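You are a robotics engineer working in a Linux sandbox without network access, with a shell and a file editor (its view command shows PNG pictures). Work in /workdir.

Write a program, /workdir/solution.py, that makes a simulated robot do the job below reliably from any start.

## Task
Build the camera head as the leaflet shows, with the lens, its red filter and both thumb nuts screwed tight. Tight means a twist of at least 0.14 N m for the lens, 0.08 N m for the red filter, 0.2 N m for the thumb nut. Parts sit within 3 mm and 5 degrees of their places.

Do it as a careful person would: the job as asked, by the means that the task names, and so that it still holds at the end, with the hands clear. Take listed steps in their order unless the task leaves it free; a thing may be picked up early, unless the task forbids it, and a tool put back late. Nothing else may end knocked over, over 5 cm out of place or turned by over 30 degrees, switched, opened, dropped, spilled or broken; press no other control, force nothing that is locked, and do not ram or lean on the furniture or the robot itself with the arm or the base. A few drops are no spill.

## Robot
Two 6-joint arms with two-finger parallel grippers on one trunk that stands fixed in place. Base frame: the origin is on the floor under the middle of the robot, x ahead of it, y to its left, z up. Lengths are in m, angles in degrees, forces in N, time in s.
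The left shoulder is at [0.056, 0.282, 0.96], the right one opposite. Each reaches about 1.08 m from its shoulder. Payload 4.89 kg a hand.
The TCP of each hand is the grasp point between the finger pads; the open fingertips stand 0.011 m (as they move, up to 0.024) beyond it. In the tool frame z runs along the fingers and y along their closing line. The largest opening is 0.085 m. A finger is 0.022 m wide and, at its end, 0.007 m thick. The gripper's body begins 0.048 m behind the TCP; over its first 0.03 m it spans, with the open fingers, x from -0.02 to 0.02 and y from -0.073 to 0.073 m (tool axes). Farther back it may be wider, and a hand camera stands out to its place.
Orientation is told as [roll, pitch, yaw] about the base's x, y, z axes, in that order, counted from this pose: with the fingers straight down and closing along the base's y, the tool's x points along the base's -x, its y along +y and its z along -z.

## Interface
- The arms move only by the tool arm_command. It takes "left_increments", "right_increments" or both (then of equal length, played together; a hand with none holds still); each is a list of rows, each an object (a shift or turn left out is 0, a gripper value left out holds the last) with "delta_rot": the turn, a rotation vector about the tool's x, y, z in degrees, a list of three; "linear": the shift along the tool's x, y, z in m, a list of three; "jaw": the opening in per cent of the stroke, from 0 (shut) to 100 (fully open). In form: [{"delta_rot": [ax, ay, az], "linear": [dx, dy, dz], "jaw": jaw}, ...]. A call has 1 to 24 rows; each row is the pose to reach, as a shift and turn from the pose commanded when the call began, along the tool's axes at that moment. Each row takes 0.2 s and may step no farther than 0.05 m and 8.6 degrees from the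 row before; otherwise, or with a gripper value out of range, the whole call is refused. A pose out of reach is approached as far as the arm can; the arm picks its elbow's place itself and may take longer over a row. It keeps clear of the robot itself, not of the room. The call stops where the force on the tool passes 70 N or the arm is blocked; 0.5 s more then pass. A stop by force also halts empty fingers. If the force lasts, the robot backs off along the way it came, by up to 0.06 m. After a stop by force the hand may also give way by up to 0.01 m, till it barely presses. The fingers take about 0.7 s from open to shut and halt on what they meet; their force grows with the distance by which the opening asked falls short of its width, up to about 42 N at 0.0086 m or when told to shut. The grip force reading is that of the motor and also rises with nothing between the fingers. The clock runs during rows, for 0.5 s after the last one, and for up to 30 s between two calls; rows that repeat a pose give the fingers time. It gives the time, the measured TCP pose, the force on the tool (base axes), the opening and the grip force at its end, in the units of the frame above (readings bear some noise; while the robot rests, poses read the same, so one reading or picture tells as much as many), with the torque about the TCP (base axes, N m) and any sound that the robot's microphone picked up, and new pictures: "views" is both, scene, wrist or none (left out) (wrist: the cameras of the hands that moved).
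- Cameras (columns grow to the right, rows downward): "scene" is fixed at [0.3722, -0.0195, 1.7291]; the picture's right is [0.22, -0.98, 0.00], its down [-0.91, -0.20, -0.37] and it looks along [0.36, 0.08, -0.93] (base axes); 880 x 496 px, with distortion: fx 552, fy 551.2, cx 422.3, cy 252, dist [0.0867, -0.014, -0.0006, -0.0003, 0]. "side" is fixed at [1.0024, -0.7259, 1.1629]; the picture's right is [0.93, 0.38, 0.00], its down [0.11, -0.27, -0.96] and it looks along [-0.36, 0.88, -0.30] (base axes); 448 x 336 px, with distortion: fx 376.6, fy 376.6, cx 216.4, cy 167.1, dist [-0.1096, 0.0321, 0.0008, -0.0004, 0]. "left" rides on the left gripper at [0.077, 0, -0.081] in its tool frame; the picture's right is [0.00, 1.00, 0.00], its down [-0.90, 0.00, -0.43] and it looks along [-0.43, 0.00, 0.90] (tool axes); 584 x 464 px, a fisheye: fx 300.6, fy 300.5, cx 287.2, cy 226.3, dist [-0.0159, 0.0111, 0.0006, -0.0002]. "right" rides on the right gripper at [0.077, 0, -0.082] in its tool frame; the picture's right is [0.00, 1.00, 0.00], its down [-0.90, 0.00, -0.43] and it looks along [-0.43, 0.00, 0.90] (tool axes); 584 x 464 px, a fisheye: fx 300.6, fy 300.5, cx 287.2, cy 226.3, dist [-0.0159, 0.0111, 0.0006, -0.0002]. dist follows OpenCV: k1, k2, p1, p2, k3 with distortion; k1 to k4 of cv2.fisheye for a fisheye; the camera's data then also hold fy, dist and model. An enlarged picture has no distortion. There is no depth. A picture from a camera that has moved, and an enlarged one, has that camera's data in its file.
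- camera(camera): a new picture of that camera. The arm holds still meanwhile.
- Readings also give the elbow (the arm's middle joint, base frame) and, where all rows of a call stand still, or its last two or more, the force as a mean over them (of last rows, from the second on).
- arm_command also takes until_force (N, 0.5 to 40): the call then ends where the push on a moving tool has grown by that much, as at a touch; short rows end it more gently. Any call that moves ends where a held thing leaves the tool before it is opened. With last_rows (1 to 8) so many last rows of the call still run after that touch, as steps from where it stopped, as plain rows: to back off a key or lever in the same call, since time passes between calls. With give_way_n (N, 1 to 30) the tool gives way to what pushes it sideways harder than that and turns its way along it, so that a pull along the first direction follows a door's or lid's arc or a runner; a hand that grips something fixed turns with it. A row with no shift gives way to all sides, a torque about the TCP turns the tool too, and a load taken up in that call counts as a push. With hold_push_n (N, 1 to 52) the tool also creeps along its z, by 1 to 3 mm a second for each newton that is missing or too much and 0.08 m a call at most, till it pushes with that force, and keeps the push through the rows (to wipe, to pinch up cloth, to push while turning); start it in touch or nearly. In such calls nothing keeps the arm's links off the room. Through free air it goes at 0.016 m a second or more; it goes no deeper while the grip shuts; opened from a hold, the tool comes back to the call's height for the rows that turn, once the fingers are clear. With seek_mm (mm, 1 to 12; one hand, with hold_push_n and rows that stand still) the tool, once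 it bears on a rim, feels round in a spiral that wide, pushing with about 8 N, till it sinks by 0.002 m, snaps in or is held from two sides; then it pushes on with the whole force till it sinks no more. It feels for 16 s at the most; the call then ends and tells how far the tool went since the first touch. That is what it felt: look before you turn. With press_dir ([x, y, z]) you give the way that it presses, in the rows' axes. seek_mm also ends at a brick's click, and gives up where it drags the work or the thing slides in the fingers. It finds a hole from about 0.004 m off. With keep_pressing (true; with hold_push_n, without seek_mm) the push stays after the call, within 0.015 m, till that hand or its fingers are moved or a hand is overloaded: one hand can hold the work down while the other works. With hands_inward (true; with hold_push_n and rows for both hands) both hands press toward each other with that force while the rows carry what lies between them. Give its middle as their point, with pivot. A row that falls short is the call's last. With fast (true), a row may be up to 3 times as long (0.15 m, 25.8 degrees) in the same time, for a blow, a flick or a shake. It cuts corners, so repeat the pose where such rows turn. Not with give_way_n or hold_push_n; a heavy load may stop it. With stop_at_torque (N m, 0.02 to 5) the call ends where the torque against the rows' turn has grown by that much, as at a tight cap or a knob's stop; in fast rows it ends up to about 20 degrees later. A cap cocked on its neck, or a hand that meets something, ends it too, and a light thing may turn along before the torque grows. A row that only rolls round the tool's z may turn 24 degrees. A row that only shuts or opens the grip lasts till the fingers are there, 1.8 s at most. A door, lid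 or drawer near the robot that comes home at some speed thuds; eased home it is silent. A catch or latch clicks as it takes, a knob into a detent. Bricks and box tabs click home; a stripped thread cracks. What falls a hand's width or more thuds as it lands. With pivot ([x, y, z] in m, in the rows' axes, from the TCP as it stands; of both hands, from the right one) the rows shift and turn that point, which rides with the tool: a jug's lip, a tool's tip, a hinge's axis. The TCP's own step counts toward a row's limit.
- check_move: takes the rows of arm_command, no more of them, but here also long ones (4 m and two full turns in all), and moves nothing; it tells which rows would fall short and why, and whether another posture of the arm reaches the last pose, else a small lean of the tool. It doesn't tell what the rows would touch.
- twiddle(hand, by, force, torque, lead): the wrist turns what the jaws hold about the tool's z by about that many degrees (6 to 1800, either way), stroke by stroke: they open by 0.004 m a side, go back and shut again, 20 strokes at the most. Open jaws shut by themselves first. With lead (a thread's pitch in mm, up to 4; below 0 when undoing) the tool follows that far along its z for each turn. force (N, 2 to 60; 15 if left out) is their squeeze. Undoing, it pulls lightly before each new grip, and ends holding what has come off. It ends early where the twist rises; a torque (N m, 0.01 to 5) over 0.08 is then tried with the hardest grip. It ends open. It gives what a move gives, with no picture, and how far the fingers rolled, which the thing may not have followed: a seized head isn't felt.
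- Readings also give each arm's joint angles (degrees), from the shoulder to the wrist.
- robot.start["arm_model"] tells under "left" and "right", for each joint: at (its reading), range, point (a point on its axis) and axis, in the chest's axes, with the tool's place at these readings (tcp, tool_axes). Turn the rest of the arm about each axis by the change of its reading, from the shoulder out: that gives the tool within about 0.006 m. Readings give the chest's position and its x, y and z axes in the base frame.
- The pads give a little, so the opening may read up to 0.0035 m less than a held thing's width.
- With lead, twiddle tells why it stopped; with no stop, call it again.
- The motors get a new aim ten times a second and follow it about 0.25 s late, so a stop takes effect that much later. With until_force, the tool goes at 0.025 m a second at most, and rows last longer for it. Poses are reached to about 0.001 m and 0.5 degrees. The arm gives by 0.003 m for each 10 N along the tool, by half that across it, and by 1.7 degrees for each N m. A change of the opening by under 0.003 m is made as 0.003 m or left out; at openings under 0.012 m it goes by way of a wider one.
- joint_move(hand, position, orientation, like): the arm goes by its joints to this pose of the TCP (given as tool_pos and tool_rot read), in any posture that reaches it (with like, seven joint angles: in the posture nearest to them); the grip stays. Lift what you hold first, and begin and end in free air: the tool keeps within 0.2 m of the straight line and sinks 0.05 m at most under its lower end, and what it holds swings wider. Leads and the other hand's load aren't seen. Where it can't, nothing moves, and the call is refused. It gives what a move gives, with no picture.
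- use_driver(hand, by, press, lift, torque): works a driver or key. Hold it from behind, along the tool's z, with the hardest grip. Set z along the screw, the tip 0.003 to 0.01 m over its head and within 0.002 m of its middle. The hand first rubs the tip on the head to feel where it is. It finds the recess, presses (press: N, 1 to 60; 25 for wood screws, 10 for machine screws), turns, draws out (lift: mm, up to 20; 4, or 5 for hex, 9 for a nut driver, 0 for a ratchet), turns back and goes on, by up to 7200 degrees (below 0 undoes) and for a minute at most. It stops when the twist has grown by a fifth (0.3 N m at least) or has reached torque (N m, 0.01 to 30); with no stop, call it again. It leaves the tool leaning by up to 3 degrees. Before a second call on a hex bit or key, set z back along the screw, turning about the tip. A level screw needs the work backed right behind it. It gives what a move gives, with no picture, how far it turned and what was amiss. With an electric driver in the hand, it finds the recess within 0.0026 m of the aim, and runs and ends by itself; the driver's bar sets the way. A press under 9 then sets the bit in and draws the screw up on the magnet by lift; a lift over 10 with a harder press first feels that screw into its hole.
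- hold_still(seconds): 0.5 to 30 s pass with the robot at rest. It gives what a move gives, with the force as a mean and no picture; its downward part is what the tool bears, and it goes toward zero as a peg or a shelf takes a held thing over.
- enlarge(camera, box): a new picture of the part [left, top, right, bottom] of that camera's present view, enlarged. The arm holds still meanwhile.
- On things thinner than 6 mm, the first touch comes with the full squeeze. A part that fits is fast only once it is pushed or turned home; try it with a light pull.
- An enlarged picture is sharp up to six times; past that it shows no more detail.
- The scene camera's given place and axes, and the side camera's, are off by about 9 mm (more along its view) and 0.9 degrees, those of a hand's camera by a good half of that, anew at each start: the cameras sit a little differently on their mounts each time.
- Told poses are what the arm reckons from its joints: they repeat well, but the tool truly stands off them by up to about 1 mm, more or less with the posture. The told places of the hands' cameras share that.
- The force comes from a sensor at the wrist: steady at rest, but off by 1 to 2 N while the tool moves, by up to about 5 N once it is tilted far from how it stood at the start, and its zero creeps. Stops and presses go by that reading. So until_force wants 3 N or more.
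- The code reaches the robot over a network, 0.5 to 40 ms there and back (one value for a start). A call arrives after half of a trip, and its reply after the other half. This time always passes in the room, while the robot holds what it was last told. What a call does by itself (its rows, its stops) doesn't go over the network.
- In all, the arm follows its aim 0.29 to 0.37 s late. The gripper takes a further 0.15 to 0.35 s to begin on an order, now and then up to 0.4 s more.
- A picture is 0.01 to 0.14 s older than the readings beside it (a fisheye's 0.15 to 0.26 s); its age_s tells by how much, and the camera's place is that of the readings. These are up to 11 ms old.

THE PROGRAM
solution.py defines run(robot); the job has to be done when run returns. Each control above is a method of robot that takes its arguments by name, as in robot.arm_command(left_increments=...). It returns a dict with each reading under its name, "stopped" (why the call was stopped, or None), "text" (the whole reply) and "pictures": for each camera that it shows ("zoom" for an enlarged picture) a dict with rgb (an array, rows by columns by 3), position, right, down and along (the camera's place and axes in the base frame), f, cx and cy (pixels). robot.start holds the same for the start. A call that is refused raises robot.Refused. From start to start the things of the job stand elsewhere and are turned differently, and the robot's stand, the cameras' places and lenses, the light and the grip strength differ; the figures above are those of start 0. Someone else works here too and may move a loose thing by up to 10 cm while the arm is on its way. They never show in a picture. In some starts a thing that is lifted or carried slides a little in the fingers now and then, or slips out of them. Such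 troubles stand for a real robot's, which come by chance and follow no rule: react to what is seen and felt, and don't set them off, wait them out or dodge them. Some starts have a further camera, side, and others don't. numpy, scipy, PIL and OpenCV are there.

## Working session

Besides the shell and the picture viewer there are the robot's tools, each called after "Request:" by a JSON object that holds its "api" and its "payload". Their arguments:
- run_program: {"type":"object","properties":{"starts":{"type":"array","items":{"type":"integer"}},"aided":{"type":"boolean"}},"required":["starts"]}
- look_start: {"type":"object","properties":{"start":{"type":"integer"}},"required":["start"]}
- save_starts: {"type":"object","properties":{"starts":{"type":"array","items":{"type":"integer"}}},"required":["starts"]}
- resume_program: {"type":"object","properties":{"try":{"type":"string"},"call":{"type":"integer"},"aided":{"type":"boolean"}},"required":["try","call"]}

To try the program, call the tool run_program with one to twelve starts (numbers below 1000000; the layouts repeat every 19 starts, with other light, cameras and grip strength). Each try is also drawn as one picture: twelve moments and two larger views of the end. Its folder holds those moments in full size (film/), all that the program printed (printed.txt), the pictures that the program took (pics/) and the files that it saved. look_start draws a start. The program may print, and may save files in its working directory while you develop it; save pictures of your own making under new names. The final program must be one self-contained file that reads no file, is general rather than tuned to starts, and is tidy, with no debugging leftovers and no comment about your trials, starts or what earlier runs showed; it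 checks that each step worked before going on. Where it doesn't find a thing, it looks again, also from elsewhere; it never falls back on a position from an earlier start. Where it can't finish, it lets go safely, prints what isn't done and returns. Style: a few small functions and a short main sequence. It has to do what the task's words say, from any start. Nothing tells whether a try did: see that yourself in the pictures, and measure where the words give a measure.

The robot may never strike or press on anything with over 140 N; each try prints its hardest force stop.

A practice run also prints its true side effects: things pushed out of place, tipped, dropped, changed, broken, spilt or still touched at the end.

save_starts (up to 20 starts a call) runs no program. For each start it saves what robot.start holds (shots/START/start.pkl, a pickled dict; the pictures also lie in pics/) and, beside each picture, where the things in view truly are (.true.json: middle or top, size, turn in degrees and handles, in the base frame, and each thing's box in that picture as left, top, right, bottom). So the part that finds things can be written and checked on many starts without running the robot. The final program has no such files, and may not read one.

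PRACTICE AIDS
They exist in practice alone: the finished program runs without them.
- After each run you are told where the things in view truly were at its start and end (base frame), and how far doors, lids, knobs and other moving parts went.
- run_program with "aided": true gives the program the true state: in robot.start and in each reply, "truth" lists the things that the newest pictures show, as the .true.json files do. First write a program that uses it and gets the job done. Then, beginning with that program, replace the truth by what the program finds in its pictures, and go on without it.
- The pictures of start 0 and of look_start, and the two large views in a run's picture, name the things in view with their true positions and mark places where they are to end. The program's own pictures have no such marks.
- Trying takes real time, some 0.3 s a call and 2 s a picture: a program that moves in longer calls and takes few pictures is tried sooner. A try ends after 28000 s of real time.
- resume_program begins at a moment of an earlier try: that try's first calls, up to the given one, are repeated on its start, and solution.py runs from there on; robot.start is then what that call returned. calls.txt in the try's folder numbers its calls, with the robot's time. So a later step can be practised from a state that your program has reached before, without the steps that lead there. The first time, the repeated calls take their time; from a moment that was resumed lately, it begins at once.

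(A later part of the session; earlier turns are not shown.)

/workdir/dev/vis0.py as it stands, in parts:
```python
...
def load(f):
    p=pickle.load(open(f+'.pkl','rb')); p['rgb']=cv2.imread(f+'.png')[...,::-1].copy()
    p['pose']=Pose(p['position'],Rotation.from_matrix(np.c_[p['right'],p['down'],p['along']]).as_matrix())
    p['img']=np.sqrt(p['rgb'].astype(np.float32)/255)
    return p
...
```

```bash
cd /workdir; ls; ls src dev runs; wc -l src/* dev/*.py; cat src/a_head.py src/b_shapes.py
```

```text
dev
pics
runs
shots
solution.py
src
start0
dev:
base.py
cal.pkl
cal0.py
cal1.py
dims.py
exp1.py
exp2.py
exp3.py
exp4.py
exp_common.py
exp_common2.py
m0.png
m1.png
m2.png
mk.sh
mont.py
off.py
t1.py
t2.py
v.png
v2.png
vis0.py

runs:
002_start0
003_start0
004_start0
005_start0
006_start0
007_start0
008_start19
008_start20
008_start21
008_start22
008_start23
008_start24
008_start25
008_start26
008_start27
008_start28

src:
a_head.py
b_shapes.py
b_vision.py
c_hand.py
   89 src/a_head.py
  101 src/b_shapes.py
  125 src/b_vision.py
  137 src/c_hand.py
   56 dev/base.py
   47 dev/cal0.py
   42 dev/cal1.py
   34 dev/dims.py
   33 dev/exp1.py
   35 dev/exp2.py
   12 dev/exp3.py
    9 dev/exp4.py
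   23 dev/exp_common.py
   59 dev/exp_common2.py
   13 dev/mont.py
   18 dev/off.py
   12 dev/t1.py
   21 dev/t2.py
   50 dev/vis0.py
  916 total
"""Builds the camera head: lens, red filter, two spacers, ring light, two thumb nuts."""
from collections import namedtuple
from itertools import product

import cv2
import numpy as np
from scipy.spatial.transform import Rotation

MM = 0.001
X, Y, Z = np.eye(3)
FINGERS_DOWN = np.diag([-1.0, 1.0, -1.0])


class Failed(Exception):
    """A step did not work."""


# ---------------------------------------------------------------- geometry

def unit(v):
    return v / (np.linalg.norm(v, axis=-1, keepdims=True) + 1e-12)


def norm(v):
    return np.linalg.norm(v, axis=-1)


def turn(vector):
    """Rotation matrix of a rotation vector in degrees."""
    return cv2.Rodrigues(np.radians(np.asarray(vector, float)))[0]


def turn_of(matrix):
    return Rotation.from_matrix(matrix).as_rotvec(degrees=True)


def angle(a, b):
    return np.degrees(np.arctan2(norm(np.cross(a, b)), a @ b))


def swing(a, b):
    """The shortest rotation vector that takes direction a to b."""
    axis = np.cross(a, b)
    return unit(axis if norm(axis) > 1e-9 else np.cross(a, [0.6, 0.8, 0.1])) * angle(a, b)


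def heading(v):
    return np.degrees(np.arctan2(v[1], v[0]))


def level(degrees):
    return turn(Z * degrees) @ X


def wrap(degrees):
    return (degrees + 180) % 360 - 180


class Pose(namedtuple("Pose", "p R")):
    """A rigid placing: origin p and axes R."""

    def __matmul__(self, other):
        return Pose(self.p + self.R @ other.p, self.R @ other.R)

    def __call__(self, points):
        return np.asarray(points) @ self.R.T + self.p

    def inverse(self):
        return Pose(-self.R.T @ self.p, self.R.T)

    def moved(self, shift):
        return Pose(self.p + shift, self.R)

    def nudged(self, step):
        """Shifted (mm) and turned (degrees) along its own axes."""
        return self @ Pose(step[:3] * MM, turn(step[3:]))

    @property
    def axis(self):
        return self.R[:, 2]


def upright(place, yaw=0.0):
    return Pose(np.asarray(place, float), turn(Z * yaw))


def fingers_down(yaw):
    return turn(Z * yaw) @ FINGERS_DOWN


# ---------------------------------------------------------------- shapes

class Lathe:
    """A solid of revolution; its profile lists (radius, height) in mm."""
    CELL = 0.1 * MM

    def __init__(self, profile, x=0):
        self.profile, self.origin = np.array(profile) * MM, X * x * MM
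        self.radius, (self.foot, self.top) = self.profile[:, 0].max(), np.sort(self.profile[:, 1])[[0, -1]]
        cells = np.round((self.profile - [0, self.foot]) / self.CELL + [0, 2]).astype(np.int32)
        section = cv2.fillPoly(np.zeros(cells.max(0)[::-1] + 3, np.uint8), [cells], 1)
        self.section = cv2.erode(section, np.ones((3, 3), np.uint8)) > 0

    def contains(self, points):
        x, y, z = np.moveaxis(points - self.origin, -1, 0)
        row = np.clip((z - self.foot) / self.CELL + 2.5, 0, self.section.shape[0] - 1)
        column = np.minimum(np.hypot(x, y) / self.CELL + 0.5, self.section.shape[1] - 1)
        return self.section[row.astype(int), column.astype(int)]

    def distance(self, points):
        x, y, z = np.moveaxis(points - self.origin, -1, 0)
        return outside(np.stack([np.hypot(x, y) - self.radius, np.maximum(self.foot - z, z - self.top)], -1))

    def edges(self, eye, gap):
        """Points and directions of its circles and of its flanks as seen from eye."""
        for radius, z in self.profile[self.profile[:, 0] > 0]:
            a = np.linspace(0, 2 * np.pi, int(2 * np.pi * radius / gap) + 12, endpoint=False)
            yield self.origin + np.c_[radius * np.cos(a), radius * np.sin(a), z + 0 * a], np.c_[-np.sin(a), np.cos(a), 0 * a]
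        eye = eye - self.origin
        for (radius, low), (upper_radius, high) in zip(self.profile, self.profile[1:]):
            if radius == upper_radius and high - low > gap and 0 < radius < norm(eye[:2]):
                for side in (1, -1):
                    rim = self.origin + radius * level(heading(eye) + side * np.degrees(np.arccos(radius / norm(eye[:2]))))
                    yield line(rim + Z * low, rim + Z * high, gap)


class Block:
    """A box between two corners, given in mm."""

    def __init__(self, low, high):
        self.middle, self.half = np.add(high, low) * MM / 2, np.subtract(high, low) * MM / 2

    def contains(self, points):
        return (abs(points - self.middle) < self.half - 0.1 * MM).all(-1)

    def distance(self, points):
        return outside(abs(points - self.middle) - self.half)

    def edges(self, eye, gap):
        for along, signs in product(range(3), product((1, -1), repeat=2)):
            yield line(*(self.middle + self.half * np.insert(signs, along, end) for end in (-1, 1)), gap)


def outside(excess):
    return norm(np.maximum(excess, 0)) + np.minimum(excess.max(-1), 0)


def line(start, end, gap):
    count = int(norm(end - start) / gap) + 1
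    return start + np.outer((np.arange(count) + 0.5) / count, end - start), np.tile(unit(end - start), (count, 1))


class Shape:
    def __init__(self, name, solids, size, grip=0):
        """size is its width and height, grip the length below its top that the pads may take (mm)."""
        self.name, self.solids = name, solids
        self.width, self.height, self.grip = size[0] * MM, size[1] * MM, grip * MM
        self.middle = Z * self.height / 2
        self.hull = np.vstack([points for solid in solids for points, _ in solid.edges(Z, self.width / 20)])
        self.reach = norm(self.hull - self.middle).max()

    def distance(self, points):
        return np.min([solid.distance(points) for solid in self.solids], 0)

    def outline(self, eye, gap):
        """The points and directions of the edges that show from eye."""
        points, directions = map(np.vstack, zip(*(edge for solid in self.solids for edge in solid.edges(eye, gap))))
        rays = points[:, None] + unit(eye - points)[:, None] * np.geomspace(0.3 * MM, 2 * self.reach, 28)[:, None]
        hidden = np.any([solid.contains(rays).any(1) for solid in self.solids], 0)
        return points[~hidden], directions[~hidden]


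STUD_OFFSET, STUD_TOP, PLATE_TOP, MOUNT_TOP, BOARD_THICKNESS = 60 * MM, 113 * MM, 8 * MM, 57.7 * MM, 10 * MM
STUDS = [Lathe([(0, 8), (3, 8), (3, 111.5), (2, 113), (0, 113)], x) for x in (60, -60)]
BOARD = Shape("board", [Block((-310, -205, -10), (310, 115, 0))], (320, 0))
BODY = Shape("camera body", [Block((-78, -42, 0), (78, 42, 8)), Block((-21.7, -21.7, 8), (21.7, 21.7, 48.3)),
                             Lathe([(13, 48), (17, 48), (17, 57.4), (13, 57.4)])] + STUDS, (84, 113))
MARKS = Shape("mount and stud tips", [Lathe([(17, 57.4), (13.05, 57.4)])]
              + [Lathe([(0, 111), (2, 113), (0, 113)], x) for x in (60, -60)], (12, 113))
LENS = Shape("lens", [Lathe([(0, 0), (11.5, 0), (12.5, 0.9), (12.5, 4.5), (16, 4.5), (17.5, 6), (17.5, 44.1), (17.1, 44.5),
                             (15.2, 44.5), (15.2, 40.5), (0, 40.5)])], (35, 44.5), 18)
FILTER = Shape("red filter", [Lathe([(0, 0), (15, 0), (15, 3.5), (18, 3.5), (18, 11.5), (17.5, 12), (14.4, 12),
                                     (14.4, 10.6), (0, 10.6)])], (36, 12), 7.5)
SPACER = Shape("spacer", [Lathe([(3.5, 0), (7, 0), (7, 85.7), (3.5, 85.7)])], (14, 86), 26)
RING = Shape("ring light", [Lathe([(21.9, 0), (38.8, 0), (38.8, 17.2), (37.5, 17.7), (21.9, 17.7)]),
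                            Block((38, -10.8, 12), (72, 10.8, 18)), Block((-72, -10.8, 12), (-38, 10.8, 18)),
                            Lathe([(3.6, 18)], 60), Lathe([(3.6, 18)], -60)], (78, 18), 15)
NUT = Shape("thumb nut", [Lathe([(3.3, 0), (7.5, 0), (7.5, 4), (12.5, 4.3), (12.5, 14.5), (12, 15), (3.9, 15),
                                 (3.3, 14.4)])], (25, 15), 11)
```

```bash
cd /workdir; cat src/b_vision.py src/c_hand.py
```

```text
# ---------------------------------------------------------------- seeing

def camera_pose(picture):
    axes = np.c_[picture["right"], picture["down"], picture["along"]]
    return Pose(np.array(picture["position"]), Rotation.from_matrix(axes).as_matrix())


class View:
    """An undistorted picture. Its camera sits at mount on carrier, the tool or the room."""

    def __init__(self, picture, carrier, mount):
        self.carrier, self.mount = carrier, mount
        self.f, self.centre = picture["f"], np.array([picture["cx"], picture["cy"]])
        self.image = np.sqrt(picture["rgb"].astype(np.float32) / 255)

    @property
    def camera(self):
        return self.carrier @ self.mount

    def pixels(self, points):
        seen = self.camera.inverse()(points)
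        return seen[..., :2] / seen[..., 2:] * self.f + self.centre

    def place(self, pixel, height):
        """The point at that height which shows at pixel."""
        ray = self.camera.R @ np.r_[(pixel - self.centre) / self.f, 1]
        return self.camera.p + ray * (height - self.camera.p[2]) / ray[2]

    def scale(self, point):
        """Pixels per metre at point."""
        return self.f / self.camera.inverse()(point)[2]

    def shows(self, pixels):
        return ((pixels > 3) & (pixels < np.array(self.image.shape[1::-1]) - 4)).all(-1)

    def outline(self, shape, pose, gap):
        """Edge points of the shape with their pixels and their normals in the picture."""
        points, directions = shape.outline(pose.inverse()(self.camera.p), gap)
        pixels = self.pixels(pose(points))
        along = unit(self.pixels(pose(points + directions * 0.1 * MM)) - pixels)
        return points, pixels, along[:, ::-1] * [1, -1]

    def nearest_edges(self, pixels, normals, reach):
        """Offset along each normal to the likeliest edge within reach (pixels), and its weight."""
        blur = max(0.9, reach / 7)
        offsets = np.arange(-reach - 2 * blur, reach + 2 * blur, blur / 2)
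        image = cv2.GaussianBlur(self.image, (0, 0), blur)
        grids = [(pixels[:, None] + offsets[:, None] * normals[:, None] + side * blur * normals[:, None, ::-1] * [1, -1])
                 .astype(np.float32) for side in (-2, 0, 2)]
        profile = np.mean([cv2.remap(image, grid, None, cv2.INTER_CUBIC, borderMode=cv2.BORDER_REPLICATE) for grid in grids], 0)
        slope, offsets = norm(profile[:, 2:] - profile[:, :-2]), offsets[2:-2]
        before, at, after = slope[:, :-2], slope[:, 1:-1], slope[:, 2:]
        merit = ((at > before) & (at >= after)) * at / (at + 0.04) * np.exp(-1.4 * (offsets / reach) ** 2)
        best = np.arange(len(pixels)), merit.argmax(1)
        finer = np.clip((before - after)[best] / ((before - 2 * at + after)[best] - 1e-9) / 2, -1, 1)
        weight = (merit[best] > 0) * self.shows(pixels) * at[best] ** 2 / (at[best] ** 2 + 0.015 ** 2)
        return offsets[best[1]] + finer * blur / 2, weight


def edge_terms(view, shape, pose, reach):
    """How far the edges lie off (mm), their weights, and how pose and camera mount move them."""
    points, pixels, normals = view.outline(shape, pose, shape.width / 30)
    offsets, weights = view.nearest_edges(pixels, normals, max(2.5, reach * MM * view.scale(pose(shape.middle))))
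    seen = view.camera.inverse()(pose(points))
    pull = np.c_[normals, -(normals * seen[:, :2]).sum(1) / seen[:, 2]]
    own = pull @ view.camera.R.T @ pose.R
    per_degree = np.radians(1) / MM
    slopes = np.c_[own, np.cross(points, own) * per_degree, -pull, -np.cross(seen, pull) * per_degree]
    return offsets * seen[:, 2] / view.f / MM, weights, slopes


def fit(shape, pose, views, leeway, reaches=(2, 2, 1.2, 0.8, 0.5, 0.35, 0.35), mount_leeway=(0,) * 6):
    """Draws the shape onto the edges in the views; leeway is the doubt in each of the six freedoms (mm, degrees)."""
    stiffness = 1 / (np.r_[leeway, mount_leeway] + 1e-4) ** 2
    total = np.zeros(12)
    for reach in reaches:
        offsets, weights, slopes = map(np.concatenate, zip(*(edge_terms(view, shape, pose, reach) for view in views)))
        step = np.zeros(12)
        for spread in reach * np.array([0.7, 0.5, 0.35, 0.25, 0.25]):
            weighted = slopes.T * weights / (spread ** 2 + (offsets - slopes @ step) ** 2) / 10
            step = np.linalg.solve(weighted @ slopes + np.diag(stiffness), weighted @ offsets - stiffness * total)
        total += step
        pose = pose.nudged(step[:6])
        for view in views if any(mount_leeway) else ():
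            view.mount = view.mount.nudged(step[6:])
    return pose


def agreement(shape, pose, views, within=0.35):
    """The share of the shape's edges that the views show within so many mm."""
    offsets, weights, _ = map(np.concatenate, zip(*(edge_terms(view, shape, pose, 2 * within) for view in views)))
    return np.mean(weights * np.exp(-(offsets / within) ** 2))


def edge_field(image):
    """Edge directions as doubled angles, so that dark on light and light on dark count alike."""
    image = cv2.GaussianBlur(image, (0, 0), 0.7)
    gx, gy = cv2.Sobel(image, -1, 1, 0) / 8, cv2.Sobel(image, -1, 0, 1) / 8
    field = np.dstack([(gx * gx - gy * gy).sum(2), 2 * (gx * gy).sum(2)])
    return cv2.GaussianBlur(field / (norm(field)[..., None] + 0.02 ** 2), (0, 0), 0.7)


def search(shape, guesses, view, radius, grain):
    """Slides each guessed pose sideways by up to radius; gives (score, pose) at its best place, best first."""
    centre = guesses[0](shape.middle)
    shrink = 1 / (view.scale(centre) * grain)
    slack, half = int(radius / grain) + 1, int(1.25 * shape.reach / grain) + 3
    size = 2 * (slack + half) + 1
    smooth = cv2.GaussianBlur(view.image, (0, 0), max(0.3, 0.4 / shrink))
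    to_window = np.c_[np.eye(2) * shrink, slack + half - view.pixels(centre) * shrink]
    field = edge_field(cv2.warpAffine(smooth, to_window, (size, size), borderMode=cv2.BORDER_REPLICATE))
    field *= cv2.warpAffine(np.ones(smooth.shape[:2], np.float32), to_window, (size, size))[..., None]
    found = []
    for guess in guesses:
        middle = guess(shape.middle)
        _, pixels, normals = view.outline(shape, guess, 2 * grain)
        cells = np.clip(np.round((pixels - view.pixels(middle)) * shrink).astype(int) + half, 0, 2 * half)
        template = np.zeros((2 * half + 1, 2 * half + 1, 2), np.float32)
        template[cells[:, 1], cells[:, 0]] = np.c_[normals[:, 0] ** 2 - normals[:, 1] ** 2, 2 * normals.prod(1)]
        _, score, _, at = cv2.minMaxLoc(cv2.matchTemplate(field, template, cv2.TM_CCORR))
        place = view.place(view.pixels(centre) + (np.array(at) - slack) / shrink, middle[2])
        found.append((score / norm(template).sum(), guess.moved(place - middle)))
    return sorted(found, key=lambda entry: -entry[0])


# ---------------------------------------------------------------- the arms

UPPER_ARM, FOREARM, WRIST_SIDE, WRIST_LINK, WRIST_TO_TCP = 0.425, 0.392, 0.134, 0.1, 0.242
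STROKE = 0.085
LENS_TILT = np.radians(25.5)
CAMERA_MOUNT = Pose(np.array([0.077, 0, -0.0815]),
                    np.c_[Y, [-np.cos(LENS_TILT), 0, -np.sin(LENS_TILT)], [-np.sin(LENS_TILT), 0, np.cos(LENS_TILT)]])


def fingertip(opening):
    """How far the fingertips stand beyond the TCP; they swing on an arc."""
    return np.sqrt(0.057 ** 2 - (opening / 2 - 0.005) ** 2) - 0.0326


def hand_balls(opening):
    """Balls (x, y, z, radius) in the tool's axes that cover fingers, gripper and camera."""
    tip, pad = fingertip(opening), opening / 2
    balls = [(x, side * (pad + y), tip - z, 0) for x in (-0.011, -0.004, 0.004, 0.011) for y in (0, 0.0075)
             for z in (0, 0.01, 0.02, 0.03) for side in (1, -1)]
    for side, share in product((1, -1), (0, 0.33, 0.67, 1)):
        balls.append((0, side * np.interp(share, (0, 1), (pad + 0.014, 0.056)), np.interp(share, (0, 1), (tip - 0.045, -0.08)), 0.017))
    balls += [(0, 0, z, 0.04) for z in (-0.088, -0.12, -0.15, -0.18)]
    return np.array(balls + [(0.081, 0, -0.094, 0.025), (0.052, 0, -0.108, 0.012), (-0.045, 0, -0.088, 0.027)])


class Hand:
    def __init__(self, robot, side):
        self.robot, self.side = robot, side
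        self.sign = 1 if side == "left" else -1
        self.shoulder = np.add(robot.start["arm_model"][side]["point"][0], robot.start["chest position"])
        self.fisheye = robot.start["pictures"][side]
        self.mount, self.body = CAMERA_MOUNT, None
        self.read(robot.start)

    def read(self, reply):
        own = lambda name: np.array(reply[f"{self.side}_{name}"])
        self.tool = Pose(own("tool_pos"), Rotation.from_euler("xyz", own("tool_rot"), True).as_matrix() @ FINGERS_DOWN)
        self.opening, self.force, self.moment = float(own("gripper_width")), own("wrist_force"), own("moment")
        return reply

    def posture(self, tool):
        """Elbow, wrist points and wrist roll for a tool pose, or None out of reach."""
        wrist = tool.p - WRIST_TO_TCP * tool.axis
        ray = wrist - self.shoulder
        if norm(ray[:2]) < 0.2:
            return None
        facing = heading(ray) + self.sign * np.degrees(np.arcsin(WRIST_SIDE / norm(ray[:2])))
        across = level(facing + 90)
        link = np.cross(tool.axis, across)
        if norm(link) < 0.3:
            return None
        link = unit(link)
        bend = wrist - WRIST_LINK * link
        knee = bend + self.sign * WRIST_SIDE * across
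        span = norm(knee - self.shoulder)
        roll = np.degrees(np.arctan2(link @ tool.R[:, 1], -link @ tool.R[:, 0]))
        if not 0.2 < span < UPPER_ARM + FOREARM - 0.008 or abs(roll) > 168:
            return None
        line = (knee - self.shoulder) / span
        along = (span ** 2 + UPPER_ARM ** 2 - FOREARM ** 2) / (2 * span)
        elbow = self.shoulder + along * line + np.sqrt(UPPER_ARM ** 2 - along ** 2) * np.cross(line, across)
        return elbow, knee, bend, wrist, roll

    def balls(self, tool, opening):
        """Centres and radii of balls that cover hand and forearm, or None out of reach."""
        joints = self.posture(tool)
        if joints is None:
            return None
        elbow, knee, bend, wrist, _ = joints
        arm = [wrist + 0.02 * tool.axis, wrist - 0.02 * tool.axis, bend, (bend + knee) / 2, *np.linspace(knee, elbow, 6)]
        hand = hand_balls(opening)
        return np.vstack([tool(hand[:, :3]), arm]), np.r_[hand[:, 3], [0.06] * len(arm)]

    def split(self, tool):
        """A tool pose as place, lean and yaw, the yaw counted as the wrist has to wind."""
        lean = swing(-Z, tool.axis)
        yaw = heading(-(turn(-lean) @ tool.R)[:, 0])
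        ahead = heading(tool.p - WRIST_TO_TCP * tool.axis - self.shoulder) + self.sign * 12
        return np.r_[tool.p, lean, ahead + wrap(yaw - ahead)]

    def path(self, start, goal, step=0.035):
        """Tool poses from start to goal, eased in and out."""
        a, b = self.split(start), self.split(goal)
        count = max(norm(b[:3] - a[:3]) / step, (norm(b[3:6] - a[3:6]) + abs(b[6] - a[6])) / 8)
        pace = np.minimum(np.arange(1, int(count) + 4), 2.0)
        pace = np.minimum(pace, pace[::-1])
        mixes = [a + (b - a) * share for share in np.cumsum(pace) / pace.sum()]
        return [Pose(m[:3], turn(m[3:6]) @ fingers_down(m[6])) for m in mixes]

    def command(self, rows, **options):
        return self.read(self.robot.arm_command(**{f"{self.side}_increments": rows}, **options))

    def play(self, poses, **options):
        for first in range(0, len(poses), 22):
            back = self.tool.inverse()
            steps = [back @ pose for pose in poses[first:first + 22]]
            rows = [{"linear": s.p.tolist(), "delta_rot": turn_of(s.R).tolist()} for s in steps]
            reply = self.command(rows + rows[-1:] * 2, **options)
            if reply["stopped"]:
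                break
        return reply

    def move(self, goal, step=0.035, **options):
        return self.play(self.path(self.tool, goal, step), **options)

    def rest(self, seconds=0.5):
        return self.read(self.robot.hold_still(seconds=seconds))

    def jaws(self, opening):
        return self.command([{"jaw": float(np.clip(opening / STROKE, 0, 1) * 100)}])

    def settle(self, goal):
        """Goes to the goal and takes out what the arm fell short by."""
        for _ in range(4):
            reply = self.move(goal)
            if norm(self.tool.p - goal.p) < 0.25 * MM and norm(turn_of(self.tool.R.T @ goal.R)) < 0.25:
                break
        return reply

    def feel(self, shift, force):
        """Goes slowly along shift; tells whether it touched something."""
        rows = int(norm(shift) / 0.005) + 1
        steps = [{"linear": (self.tool.R.T @ shift * (row + 1) / rows).tolist()} for row in range(rows)]
        return bool(self.command(steps, until_force=force)["stopped"])

    def look(self, point, radius):
        """An enlarged picture of what lies within radius of point."""
        seen = (self.tool @ self.mount).inverse()(point)
        focal, size = self.fisheye["f"], self.fisheye["rgb"].shape[1::-1]
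        pixel = [self.fisheye["cx"], self.fisheye["cy"]] + unit(seen[:2]) * np.radians(angle(seen, Z)) * focal
        half = focal * max(np.arctan(radius / norm(seen)), 0.165)
        pixel = np.clip(pixel, half / 2, np.array(size) - half / 2)
        box = np.clip([pixel - half, pixel + half], 0, size).astype(int).ravel().tolist()
        picture = self.robot.enlarge(camera=self.side, box=box)["pictures"]["zoom"]
        return View(picture, Pose(self.tool.p, camera_pose(picture).R @ CAMERA_MOUNT.R.T), self.mount)
```

```bash
cd /workdir; cat dev/mk.sh dev/exp_common.py dev/exp_common2.py dev/exp2.py dev/exp4.py dev/off.py dev/mont.py
```

```text
cd /workdir; cat src/a_head.py src/b_shapes.py src/b_vision.py src/c_hand.py dev/exp_common.py dev/exp_common2.py $1 > solution.py; python3 -c "import ast;ast.parse(open('solution.py').read())"; date
import pickle
def truth(reply,name,i=0):
    return [t for t in reply['truth'] if t['name']==name][i]
def brief(h,r,tag=''):
    print(tag,'t',r['clock'],'p',np.round(h.tool.p*1000,1),r[h.side+'_tool_rot'],'F',h.force,'M',h.moment,'w',h.opening,'gf',r[h.side+'_gripper_force'],'stopped',r['stopped'],'|',' / '.join(l for l in r['text'].split('\n') if not l.startswith(('left_','right_','chest','clock')) and 'joints allow' not in l))
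def fish(h,P):
    c=(h.tool@h.mount).inverse()(P); r=norm(c[:2])+1e-9; t=np.arctan2(r,c[2]); f=h.fisheye
    return np.array([f['cx'],f['cy']])+c[:2]/r*t*f['f']
def shot(h,P,rad,name):
    u,v=fish(h,P); half=max(49,300*rad/norm(P-(h.tool@h.mount).p))
    box=np.clip([u-half,v-half*.79,u+half,v+half*.79],0,[584,464,584,464]).astype(int).tolist()
    z=h.robot.enlarge(camera=h.side,box=box)['pictures']['zoom']
    z['tool_p'],z['tool_R']=h.tool; z['side']=h.side; z['w']=h.opening
    cv2.imwrite(name+'.png',z['rgb'][...,::-1]); pickle.dump({k:v for k,v in z.items() if k!='rgb'},open(name+'.pkl','wb'))
    return z
def look_pose(P,az,el,dist):
    R=turn(Z*az)@turn(-Y*(el-25.5))@FINGERS_DOWN
    return Pose(np.array(P)-R@CAMERA_MOUNT.axis*dist-R@CAMERA_MOUNT.p,R)
def travel(h,goal,z=0.93):
    if h.tool.p[2]<z: h.move(Pose(np.r_[h.tool.p[:2],z],h.tool.R))
    h.move(Pose(np.r_[goal.p[:2],max(z,goal.p[2])],goal.R)); r=h.move(goal)
    if norm(h.tool.p-goal.p)>0.002: brief(h,r,'SHORT')
    return r
def overlay(name,shape,pose,views):
    ims=[]
    for v in views:
        im=(v.image[...,::-1]*255).astype(np.uint8).copy(); _,uv,_=v.outline(shape,pose,shape.width/25)
        for q in uv: cv2.circle(im,tuple(q.round().astype(int)),0,(0,0,255),-1)
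        ims.append(cv2.resize(im,(584,584)))
    cv2.imwrite(name+'.png',np.hstack(ims))
def aim(P,az,el,dist,off=15):
    R=turn(Z*az)@turn(-Y*(el-off))@FINGERS_DOWN
    ray=R@turn(-Y*off)@Z
    return Pose(np.array(P)-ray*dist-R@CAMERA_MOUNT.p,R)
def show(tag,pose): print(tag,np.round(pose.p*1000,2),'axis',np.round(np.degrees(pose.axis),2),'yaw',round(heading(pose.R[:,0]),2))
def calibrate(h,body):
    wide,fine=[],[]
    az=heading(body.p-h.shoulder)
    for a,el in [(az-90,15),(az,15),(az+90,15),(az,45)]:
        g=aim(body(Z*0.07),a,el,0.2)
        assert h.posture(g); travel(h,g,0.9)
        wide.append(h.look(body(Z*0.06),0.1))
        fine+=[h.look(body(P),0.02) for P in (Z*MOUNT_TOP,[0.06,0,0.113],[-0.06,0,0.113])]
    body=fit(BODY,body,wide,[10,10,3,.2,.2,3],(8,6,4,3,2,1.2,.8,.5),[6,6,6,1,1,1]); show('wide',body)
    for v in fine: v.mount=wide[0].mount
    body=fit(MARKS,body,fine,[1,1,3,.3,.3,1],(1,1,.7,.5,.35,.25,.25),[2,2,3,.5,.5,.5]); show('fine',body); print(agreement(MARKS,body,fine,0.15))
    h.jaws(0.022); top=body(Z*MOUNT_TOP); yaw=heading(body.R[:,0])
    travel(h,Pose(top+Z*(fingertip(0.022)+0.01),fingers_down(yaw)),0.9)
    h.feel(-Z*0.02,3); brief(h,h.rest(),'touch'); z=h.tool.p[2]-fingertip(h.opening); print('mount top',z)
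    h.move(h.tool.moved(Z*0.07))
    body=body.moved(Z*(z-top[2]))
    for v in fine: v.mount=v.mount.moved(-Z*(z-top[2]))
    body=fit(MARKS,body,fine,[1,1,0,.3,.3,1],(.5,.35,.25,.25),[2,2,3,.5,.5,.5]); show('fine2',body); print(agreement(MARKS,body,fine,0.15))
    h.mount,h.body=fine[0].mount,body
    m=CAMERA_MOUNT.inverse()@h.mount; print('mount',h.side,np.r_[m.p*1000,turn_of(m.R)].round(3).tolist(),'body',body.p.round(5).tolist(),turn_of(body.R).round(3).tolist())
def measure(h,shape,pose,name,views=((-60,15),(60,15))):
    vs=[]; c=pose(shape.middle); az=heading(c-h.shoulder)
    for a,el in views:
        travel(h,aim(c,az+a,el,0.2),0.88); vs.append(h.look(c,shape.reach+0.01))
    pose=fit(shape,pose,vs,[5,5,5,5,5,5],(3,3,2,2,1.2,.8,.5,.35,.35)); show(name,pose); print('agree',agreement(shape,pose,vs)); overlay(name,shape,pose,vs)
    return pose
def inhand(h,shape,held,name):
    v=h.look(h.tool(held(shape.middle)),shape.reach+0.005)
    pose=fit(shape,v.carrier@held,[v],[2,2,2,3,3,2]); overlay(name,shape,pose,[v])
    new=v.carrier.inverse()@pose; show(name+' expected',held); show(name+' seen',new); print('agree',agreement(shape,pose,[v]))
    return new
def top_grip(shape,pose,yaw):
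    return Pose(pose(Z*(shape.height-shape.grip))+Z*fingertip(shape.width),fingers_down(yaw))
def pick(h,shape,pose,g,name,lift=0.03):
    w=min(0.085,shape.width+0.016); h.jaws(w)
    travel(h,g.moved(-g.axis*0.04),0.88); h.settle(g.moved(-g.axis*0.04))
    print('touch on way',h.feel(g.axis*0.04,8)); brief(h,h.rest(),'down'); print('err',(h.tool.p-g.p)*1000)
    held=h.tool.inverse()@pose
    brief(h,h.jaws(0),'shut'); brief(h,h.move(h.tool.moved(Z*lift)),'lift')
    return inhand(h,shape,held,name)
def revive(robot,start):
    s=pickle.load(open(f'/workdir/shots/{start}/start.pkl','rb'))
    r=robot.hold_still(seconds=0.5); r['arm_model']=s['arm_model']; r['pictures']=s['pictures']; robot.start=r
    return Hand(robot,'left'),Hand(robot,'right')
def tru(robot,*names):
    t=robot.camera(camera='scene')['truth']
    print('   truth',[(x['name'],x['centre'],x['yaw'],x['tilt']) for x in t if x['name'] in names])
def run(robot):
    L=Hand(robot,'left');R=Hand(robot,'right');h=R
    L.move(Pose(np.array([0.36,0.53,1.15]),FINGERS_DOWN))
    calibrate(R,upright([0.742,0.094,0.75],-43))
    travel(R,Pose(np.array([0.64,-0.05,0.88]),FINGERS_DOWN)); R.jaws(0.085); R.rest(2)
    t=truth(robot.camera(camera='scene'),'lens'); print(t)
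    a=level(93); c=np.array(t['centre'])
    pose=measure(h,LENS,Pose(c-a*0.022,turn(swing(Z,a))),'lens0')
    a=pose.axis; c=pose(LENS.middle); s=unit(np.cross(a,Z))
    tau=30
    z=-(Z*np.cos(np.radians(tau))+a*np.sin(np.radians(tau)))
    y=s; x=np.cross(y,z)
    if x@a<0: y=-y; x=-x
    g=Pose(c+a*0.003-z*(fingertip(0.035)-0.010),np.c_[x,y,z]); print(h.posture(g))
    held=pick(h,LENS,pose,g,'lens_held',0.05)
    spot=np.array([0.72,-0.09,0.75])
    for yaw in range(0,360,10):
        g=upright(spot,yaw)@held.inverse()
        if h.posture(g) and abs(wrap(heading(g.axis)-90))<6: break
    print(g,h.posture(g)); 
    travel(h,g.moved(Z*0.01),0.83); held=inhand(h,LENS,held,'lens_held2')
    g=upright(spot,yaw)@held.inverse(); h.settle(g.moved(Z*0.006)); print(h.feel(-Z*0.012,4)); brief(h,h.rest(),'set'); show('foot',h.tool@held)
    pose=h.tool@held
    brief(h,h.jaws(0.055),'open'); h.move(h.tool.moved(-h.tool.axis*0.05+Z*0.02))
    pose=measure(h,LENS,pose,'lens1')
    held=pick(h,LENS,pose,top_grip(LENS,pose,0),'lens_held3')
    seat=h.body@upright(Z*MOUNT_TOP)
    g=top_grip(LENS,seat,45)
    travel(h,g.moved(Z*0.006),0.935); held=inhand(h,LENS,held,'lens_held4')
    g=g.moved(seat.p-g(held.p)); h.settle(g.moved(Z*0.004)); show('foot',h.tool@held)
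    print(h.feel(-Z*0.012,5)); brief(h,h.rest(),'insert'); show('foot',h.body.inverse()@h.tool@held)
    for k in range(4):
        r=h.read(robot.twiddle(hand='right',by=1800,force=15,torque=0.2,lead=0.8)); brief(h,r,'twiddle'); print({k:v for k,v in r.items() if k not in('text','truth') and not k.startswith(('left','chest'))})
        print(truth(robot.camera(camera='scene'),'lens'),truth(robot.camera(camera='scene'),'camera body'))
        if 'twist' in r['text']: break
def run(robot):
    L=Hand(robot,'left');R=Hand(robot,'right')
    for h in (L,R):
        h.move(Pose(np.r_[h.tool.p[:2],1.12],FINGERS_DOWN)); r=h.move(Pose(np.array([0.36,0.53*h.sign,1.15]),FINGERS_DOWN)); brief(h,r,'park')
    H,W=robot.start['pictures']['scene']['rgb'].shape[:2]; tiles=[]
    for a,b in product((0,.46),repeat=2):
        r=robot.enlarge(camera='scene',box=[int(a*W),int(b*H),int((a+.54)*W),int((b+.54)*H)]); tiles.append(r['pictures']['zoom'])
    r=robot.camera(camera='scene')
    pickle.dump((tiles,r['pictures']['scene'],r['truth']),open('survey.pkl','wb'))
import sys,pickle,glob,time,json,os
for f in ['a_head','b_shapes','b_vision','c_hand']: exec(compile(open(f'/workdir/src/{f}.py').read(),f,'exec'))
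np.set_printoptions(suppress=True,linewidth=200,precision=2)
def loadv(f,mount=None):
    p=pickle.load(open(f+'.pkl','rb')); p['rgb']=cv2.imread(f+'.png')[...,::-1].copy()
    R=Rotation.from_matrix(np.c_[p['right'],p['down'],p['along']]).as_matrix()
    return View(p,Pose(p['tool_p'],R@CAMERA_MOUNT.R.T),mount or CAMERA_MOUNT)
def draw(v,shape,pose,size=440,crop=None,color=(0,0,255)):
    im=(v.image[...,::-1]*255).astype(np.uint8).copy(); _,uv,_=v.outline(shape,pose,shape.width/25)
    if crop:
        c=v.pixels(pose(shape.middle)); h=shape.reach*crop*v.scale(pose(shape.middle)); sc=size/2/h
        M=np.c_[np.eye(2)*sc,size/2-c*sc]
    else: M=np.c_[np.eye(2)*size/max(im.shape[:2]),[0,0]]
    im=cv2.warpAffine(im,M,(size,size),flags=cv2.INTER_CUBIC)
    for q in uv@M[:,:2].T+M[:,2]: cv2.circle(im,tuple(q.round().astype(int)),0,color,-1)
    return im
def sheet(ims,cols,f='/workdir/dev/v.png'):
    ims=ims+[ims[0]*0]*(-len(ims)%cols); cv2.imwrite(f,np.vstack([np.hstack(ims[i:i+cols]) for i in range(0,len(ims),cols)]))
import sys,cv2,numpy as np
out,cols,size=sys.argv[1],int(sys.argv[2]),int(sys.argv[3])
ims=[]
for f in sys.argv[4:]:
    im=cv2.imread(f); h,w=im.shape[:2]; sc=size/w
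    im=cv2.resize(im,(size,int(h*sc)),interpolation=cv2.INTER_AREA if sc<1 else cv2.INTER_CUBIC)
    cv2.putText(im,f.split('/')[-1][:-4],(3,14),0,0.5,(0,0,255),1); ims.append(im)
rows=[]
for i in range(0,len(ims),cols):
    r=ims[i:i+cols]; H=max(x.shape[0] for x in r); c=np.zeros((H,size*cols,3),np.uint8)
    for j,x in enumerate(r): c[:x.shape[0],j*size:(j+1)*size]=x
    rows.append(c)
cv2.imwrite(out,np.vstack(rows))
```

```bash
cd /workdir; tail -12 solution.py; python3 - <<'E'
import pickle,cv2,numpy as np
ims=[]
for s in range(19,29):
    t,n,tr=pickle.load(open(f'runs/008_start{s}/survey.pkl','rb'))
    print(s,n['rgb'].shape,[x['rgb'].shape for x in t],n['f'],t[0]['f'],n['position'])
    ims.append(cv2.resize(n['rgb'][...,::-1],(660,372)))
cv2.imwrite('dev/v.png',np.vstack([np.hstack(ims[i:i+3]) for i in (0,3,6)]))
print(n.keys()); print(tr)
E
```

```text
def tru(robot,*names):
    t=robot.camera(camera='scene')['truth']
    print('   truth',[(x['name'],x['centre'],x['yaw'],x['tilt']) for x in t if x['name'] in names])
def run(robot):
    L=Hand(robot,'left');R=Hand(robot,'right')
    for h in (L,R):
        h.move(Pose(np.r_[h.tool.p[:2],1.12],FINGERS_DOWN)); r=h.move(Pose(np.array([0.36,0.53*h.sign,1.15]),FINGERS_DOWN)); brief(h,r,'park')
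    H,W=robot.start['pictures']['scene']['rgb'].shape[:2]; tiles=[]
    for a,b in product((0,.46),repeat=2):
        r=robot.enlarge(camera='scene',box=[int(a*W),int(b*H),int((a+.54)*W),int((b+.54)*H)]); tiles.append(r['pictures']['zoom'])
    r=robot.camera(camera='scene')
    pickle.dump((tiles,r['pictures']['scene'],r['truth']),open('survey.pkl','wb'))
19 (496, 880, 3) [(497, 880, 3), (497, 880, 3), (497, 880, 3), (497, 880, 3)] 664.6 1251.4 [ 0.6283 -0.2642  2.1086]
20 (496, 880, 3) [(497, 880, 3), (497, 880, 3), (497, 880, 3), (497, 880, 3)] 440.7 841.3 [0.3163 0.1119 1.7139]
21 (496, 880, 3) [(497, 880, 3), (497, 880, 3), (497, 880, 3), (497, 880, 3)] 490.8 933.0 [ 0.8988 -0.0051  1.7361]
22 (496, 880, 3) [(497, 880, 3), (497, 880, 3), (497, 880, 3), (497, 880, 3)] 593.4 1120.7 [ 0.4085 -0.1977  1.6742]
23 (496, 880, 3) [(497, 880, 3), (497, 880, 3), (497, 880, 3), (497, 880, 3)] 531.8 1007.6 [ 0.4854 -0.1036  1.7686]
24 (496, 880, 3) [(497, 880, 3), (497, 880, 3), (497, 880, 3), (497, 880, 3)] 664.6 1251.4 [ 0.7052 -0.319   1.6912]
25 (496, 880, 3) [(497, 880, 3), (497, 880, 3), (497, 880, 3), (497, 880, 3)] 664.6 1251.4 [ 0.2861 -0.3003  1.7896]
26 (496, 880, 3) [(497, 880, 3), (497, 880, 3), (497, 880, 3), (497, 880, 3)] 664.6 1251.4 [ 0.243  -0.1128  2.0633]
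27 (496, 880, 3) [(497, 880, 3), (497, 880, 3), (497, 880, 3), (497, 880, 3)] 664.6 1251.4 [ 0.2806 -0.1924  2.0973]
28 (496, 880, 3) [(497, 880, 3), (497, 880, 3), (497, 880, 3), (497, 880, 3)] 477.8 908.9 [ 0.4445 -0.0669  1.8257]
dict_keys(['position', 'right', 'down', 'along', 'f', 'cx', 'cy', 'fy', 'dist', 'model', 'age_s', 'rgb'])
[{'name': 'camera body', 'centre': [0.724, 0.052, 0.806], 'size': [0.156, 0.084, 0.113], 'yaw': -47.0, 'tilt': 0, 'foot_top_z': [0.75, 0.863]}, {'name': 'ring light', 'centre': [0.913, -0.091, 0.759], 'size': [0.144, 0.078, 0.018], 'yaw': 5.0, 'tilt': 0, 'foot_top_z': [0.75, 0.768]}, {'name': 'spacer', 'centre': [0.641, 0.207, 0.793], 'size': [0.014, 0.014, 0.086], 'yaw': -47.0, 'tilt': 0, 'foot_top_z': [0.75, 0.836]}, {'name': 'spacer', 'centre': [0.594, 0.258, 0.793], 'size': [0.014, 0.014, 0.086], 'yaw': -47.0, 'tilt': 0, 'foot_top_z': [0.75, 0.836]}, {'name': 'lens', 'centre': [0.552, 0.335, 0.764], 'size': [0.035, 0.035, 0.044], 'yaw': 140.0, 'tilt': 108, 'foot_top_z': [0.74, 0.788]}, {'name': 'red filter', 'centre': [0.567, 0.084, 0.756], 'size': [0.036, 0.036, 0.012], 'yaw': -47.0, 'tilt': 0, 'foot_top_z': [0.75, 0.762]}, {'name': 'thumb nut', 'centre': [0.515, -0.021, 0.757], 'size': [0.025, 0.025, 0.015], 'yaw': 107.0, 'tilt': 0, 'foot_top_z': [0.75, 0.765]}, {'name': 'thumb nut', 'centre': [0.822, -0.279, 0.757], 'size': [0.025, 0.025, 0.015], 'yaw': 36.0, 'tilt': 0, 'foot_top_z': [0.75, 0.765]}]
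```

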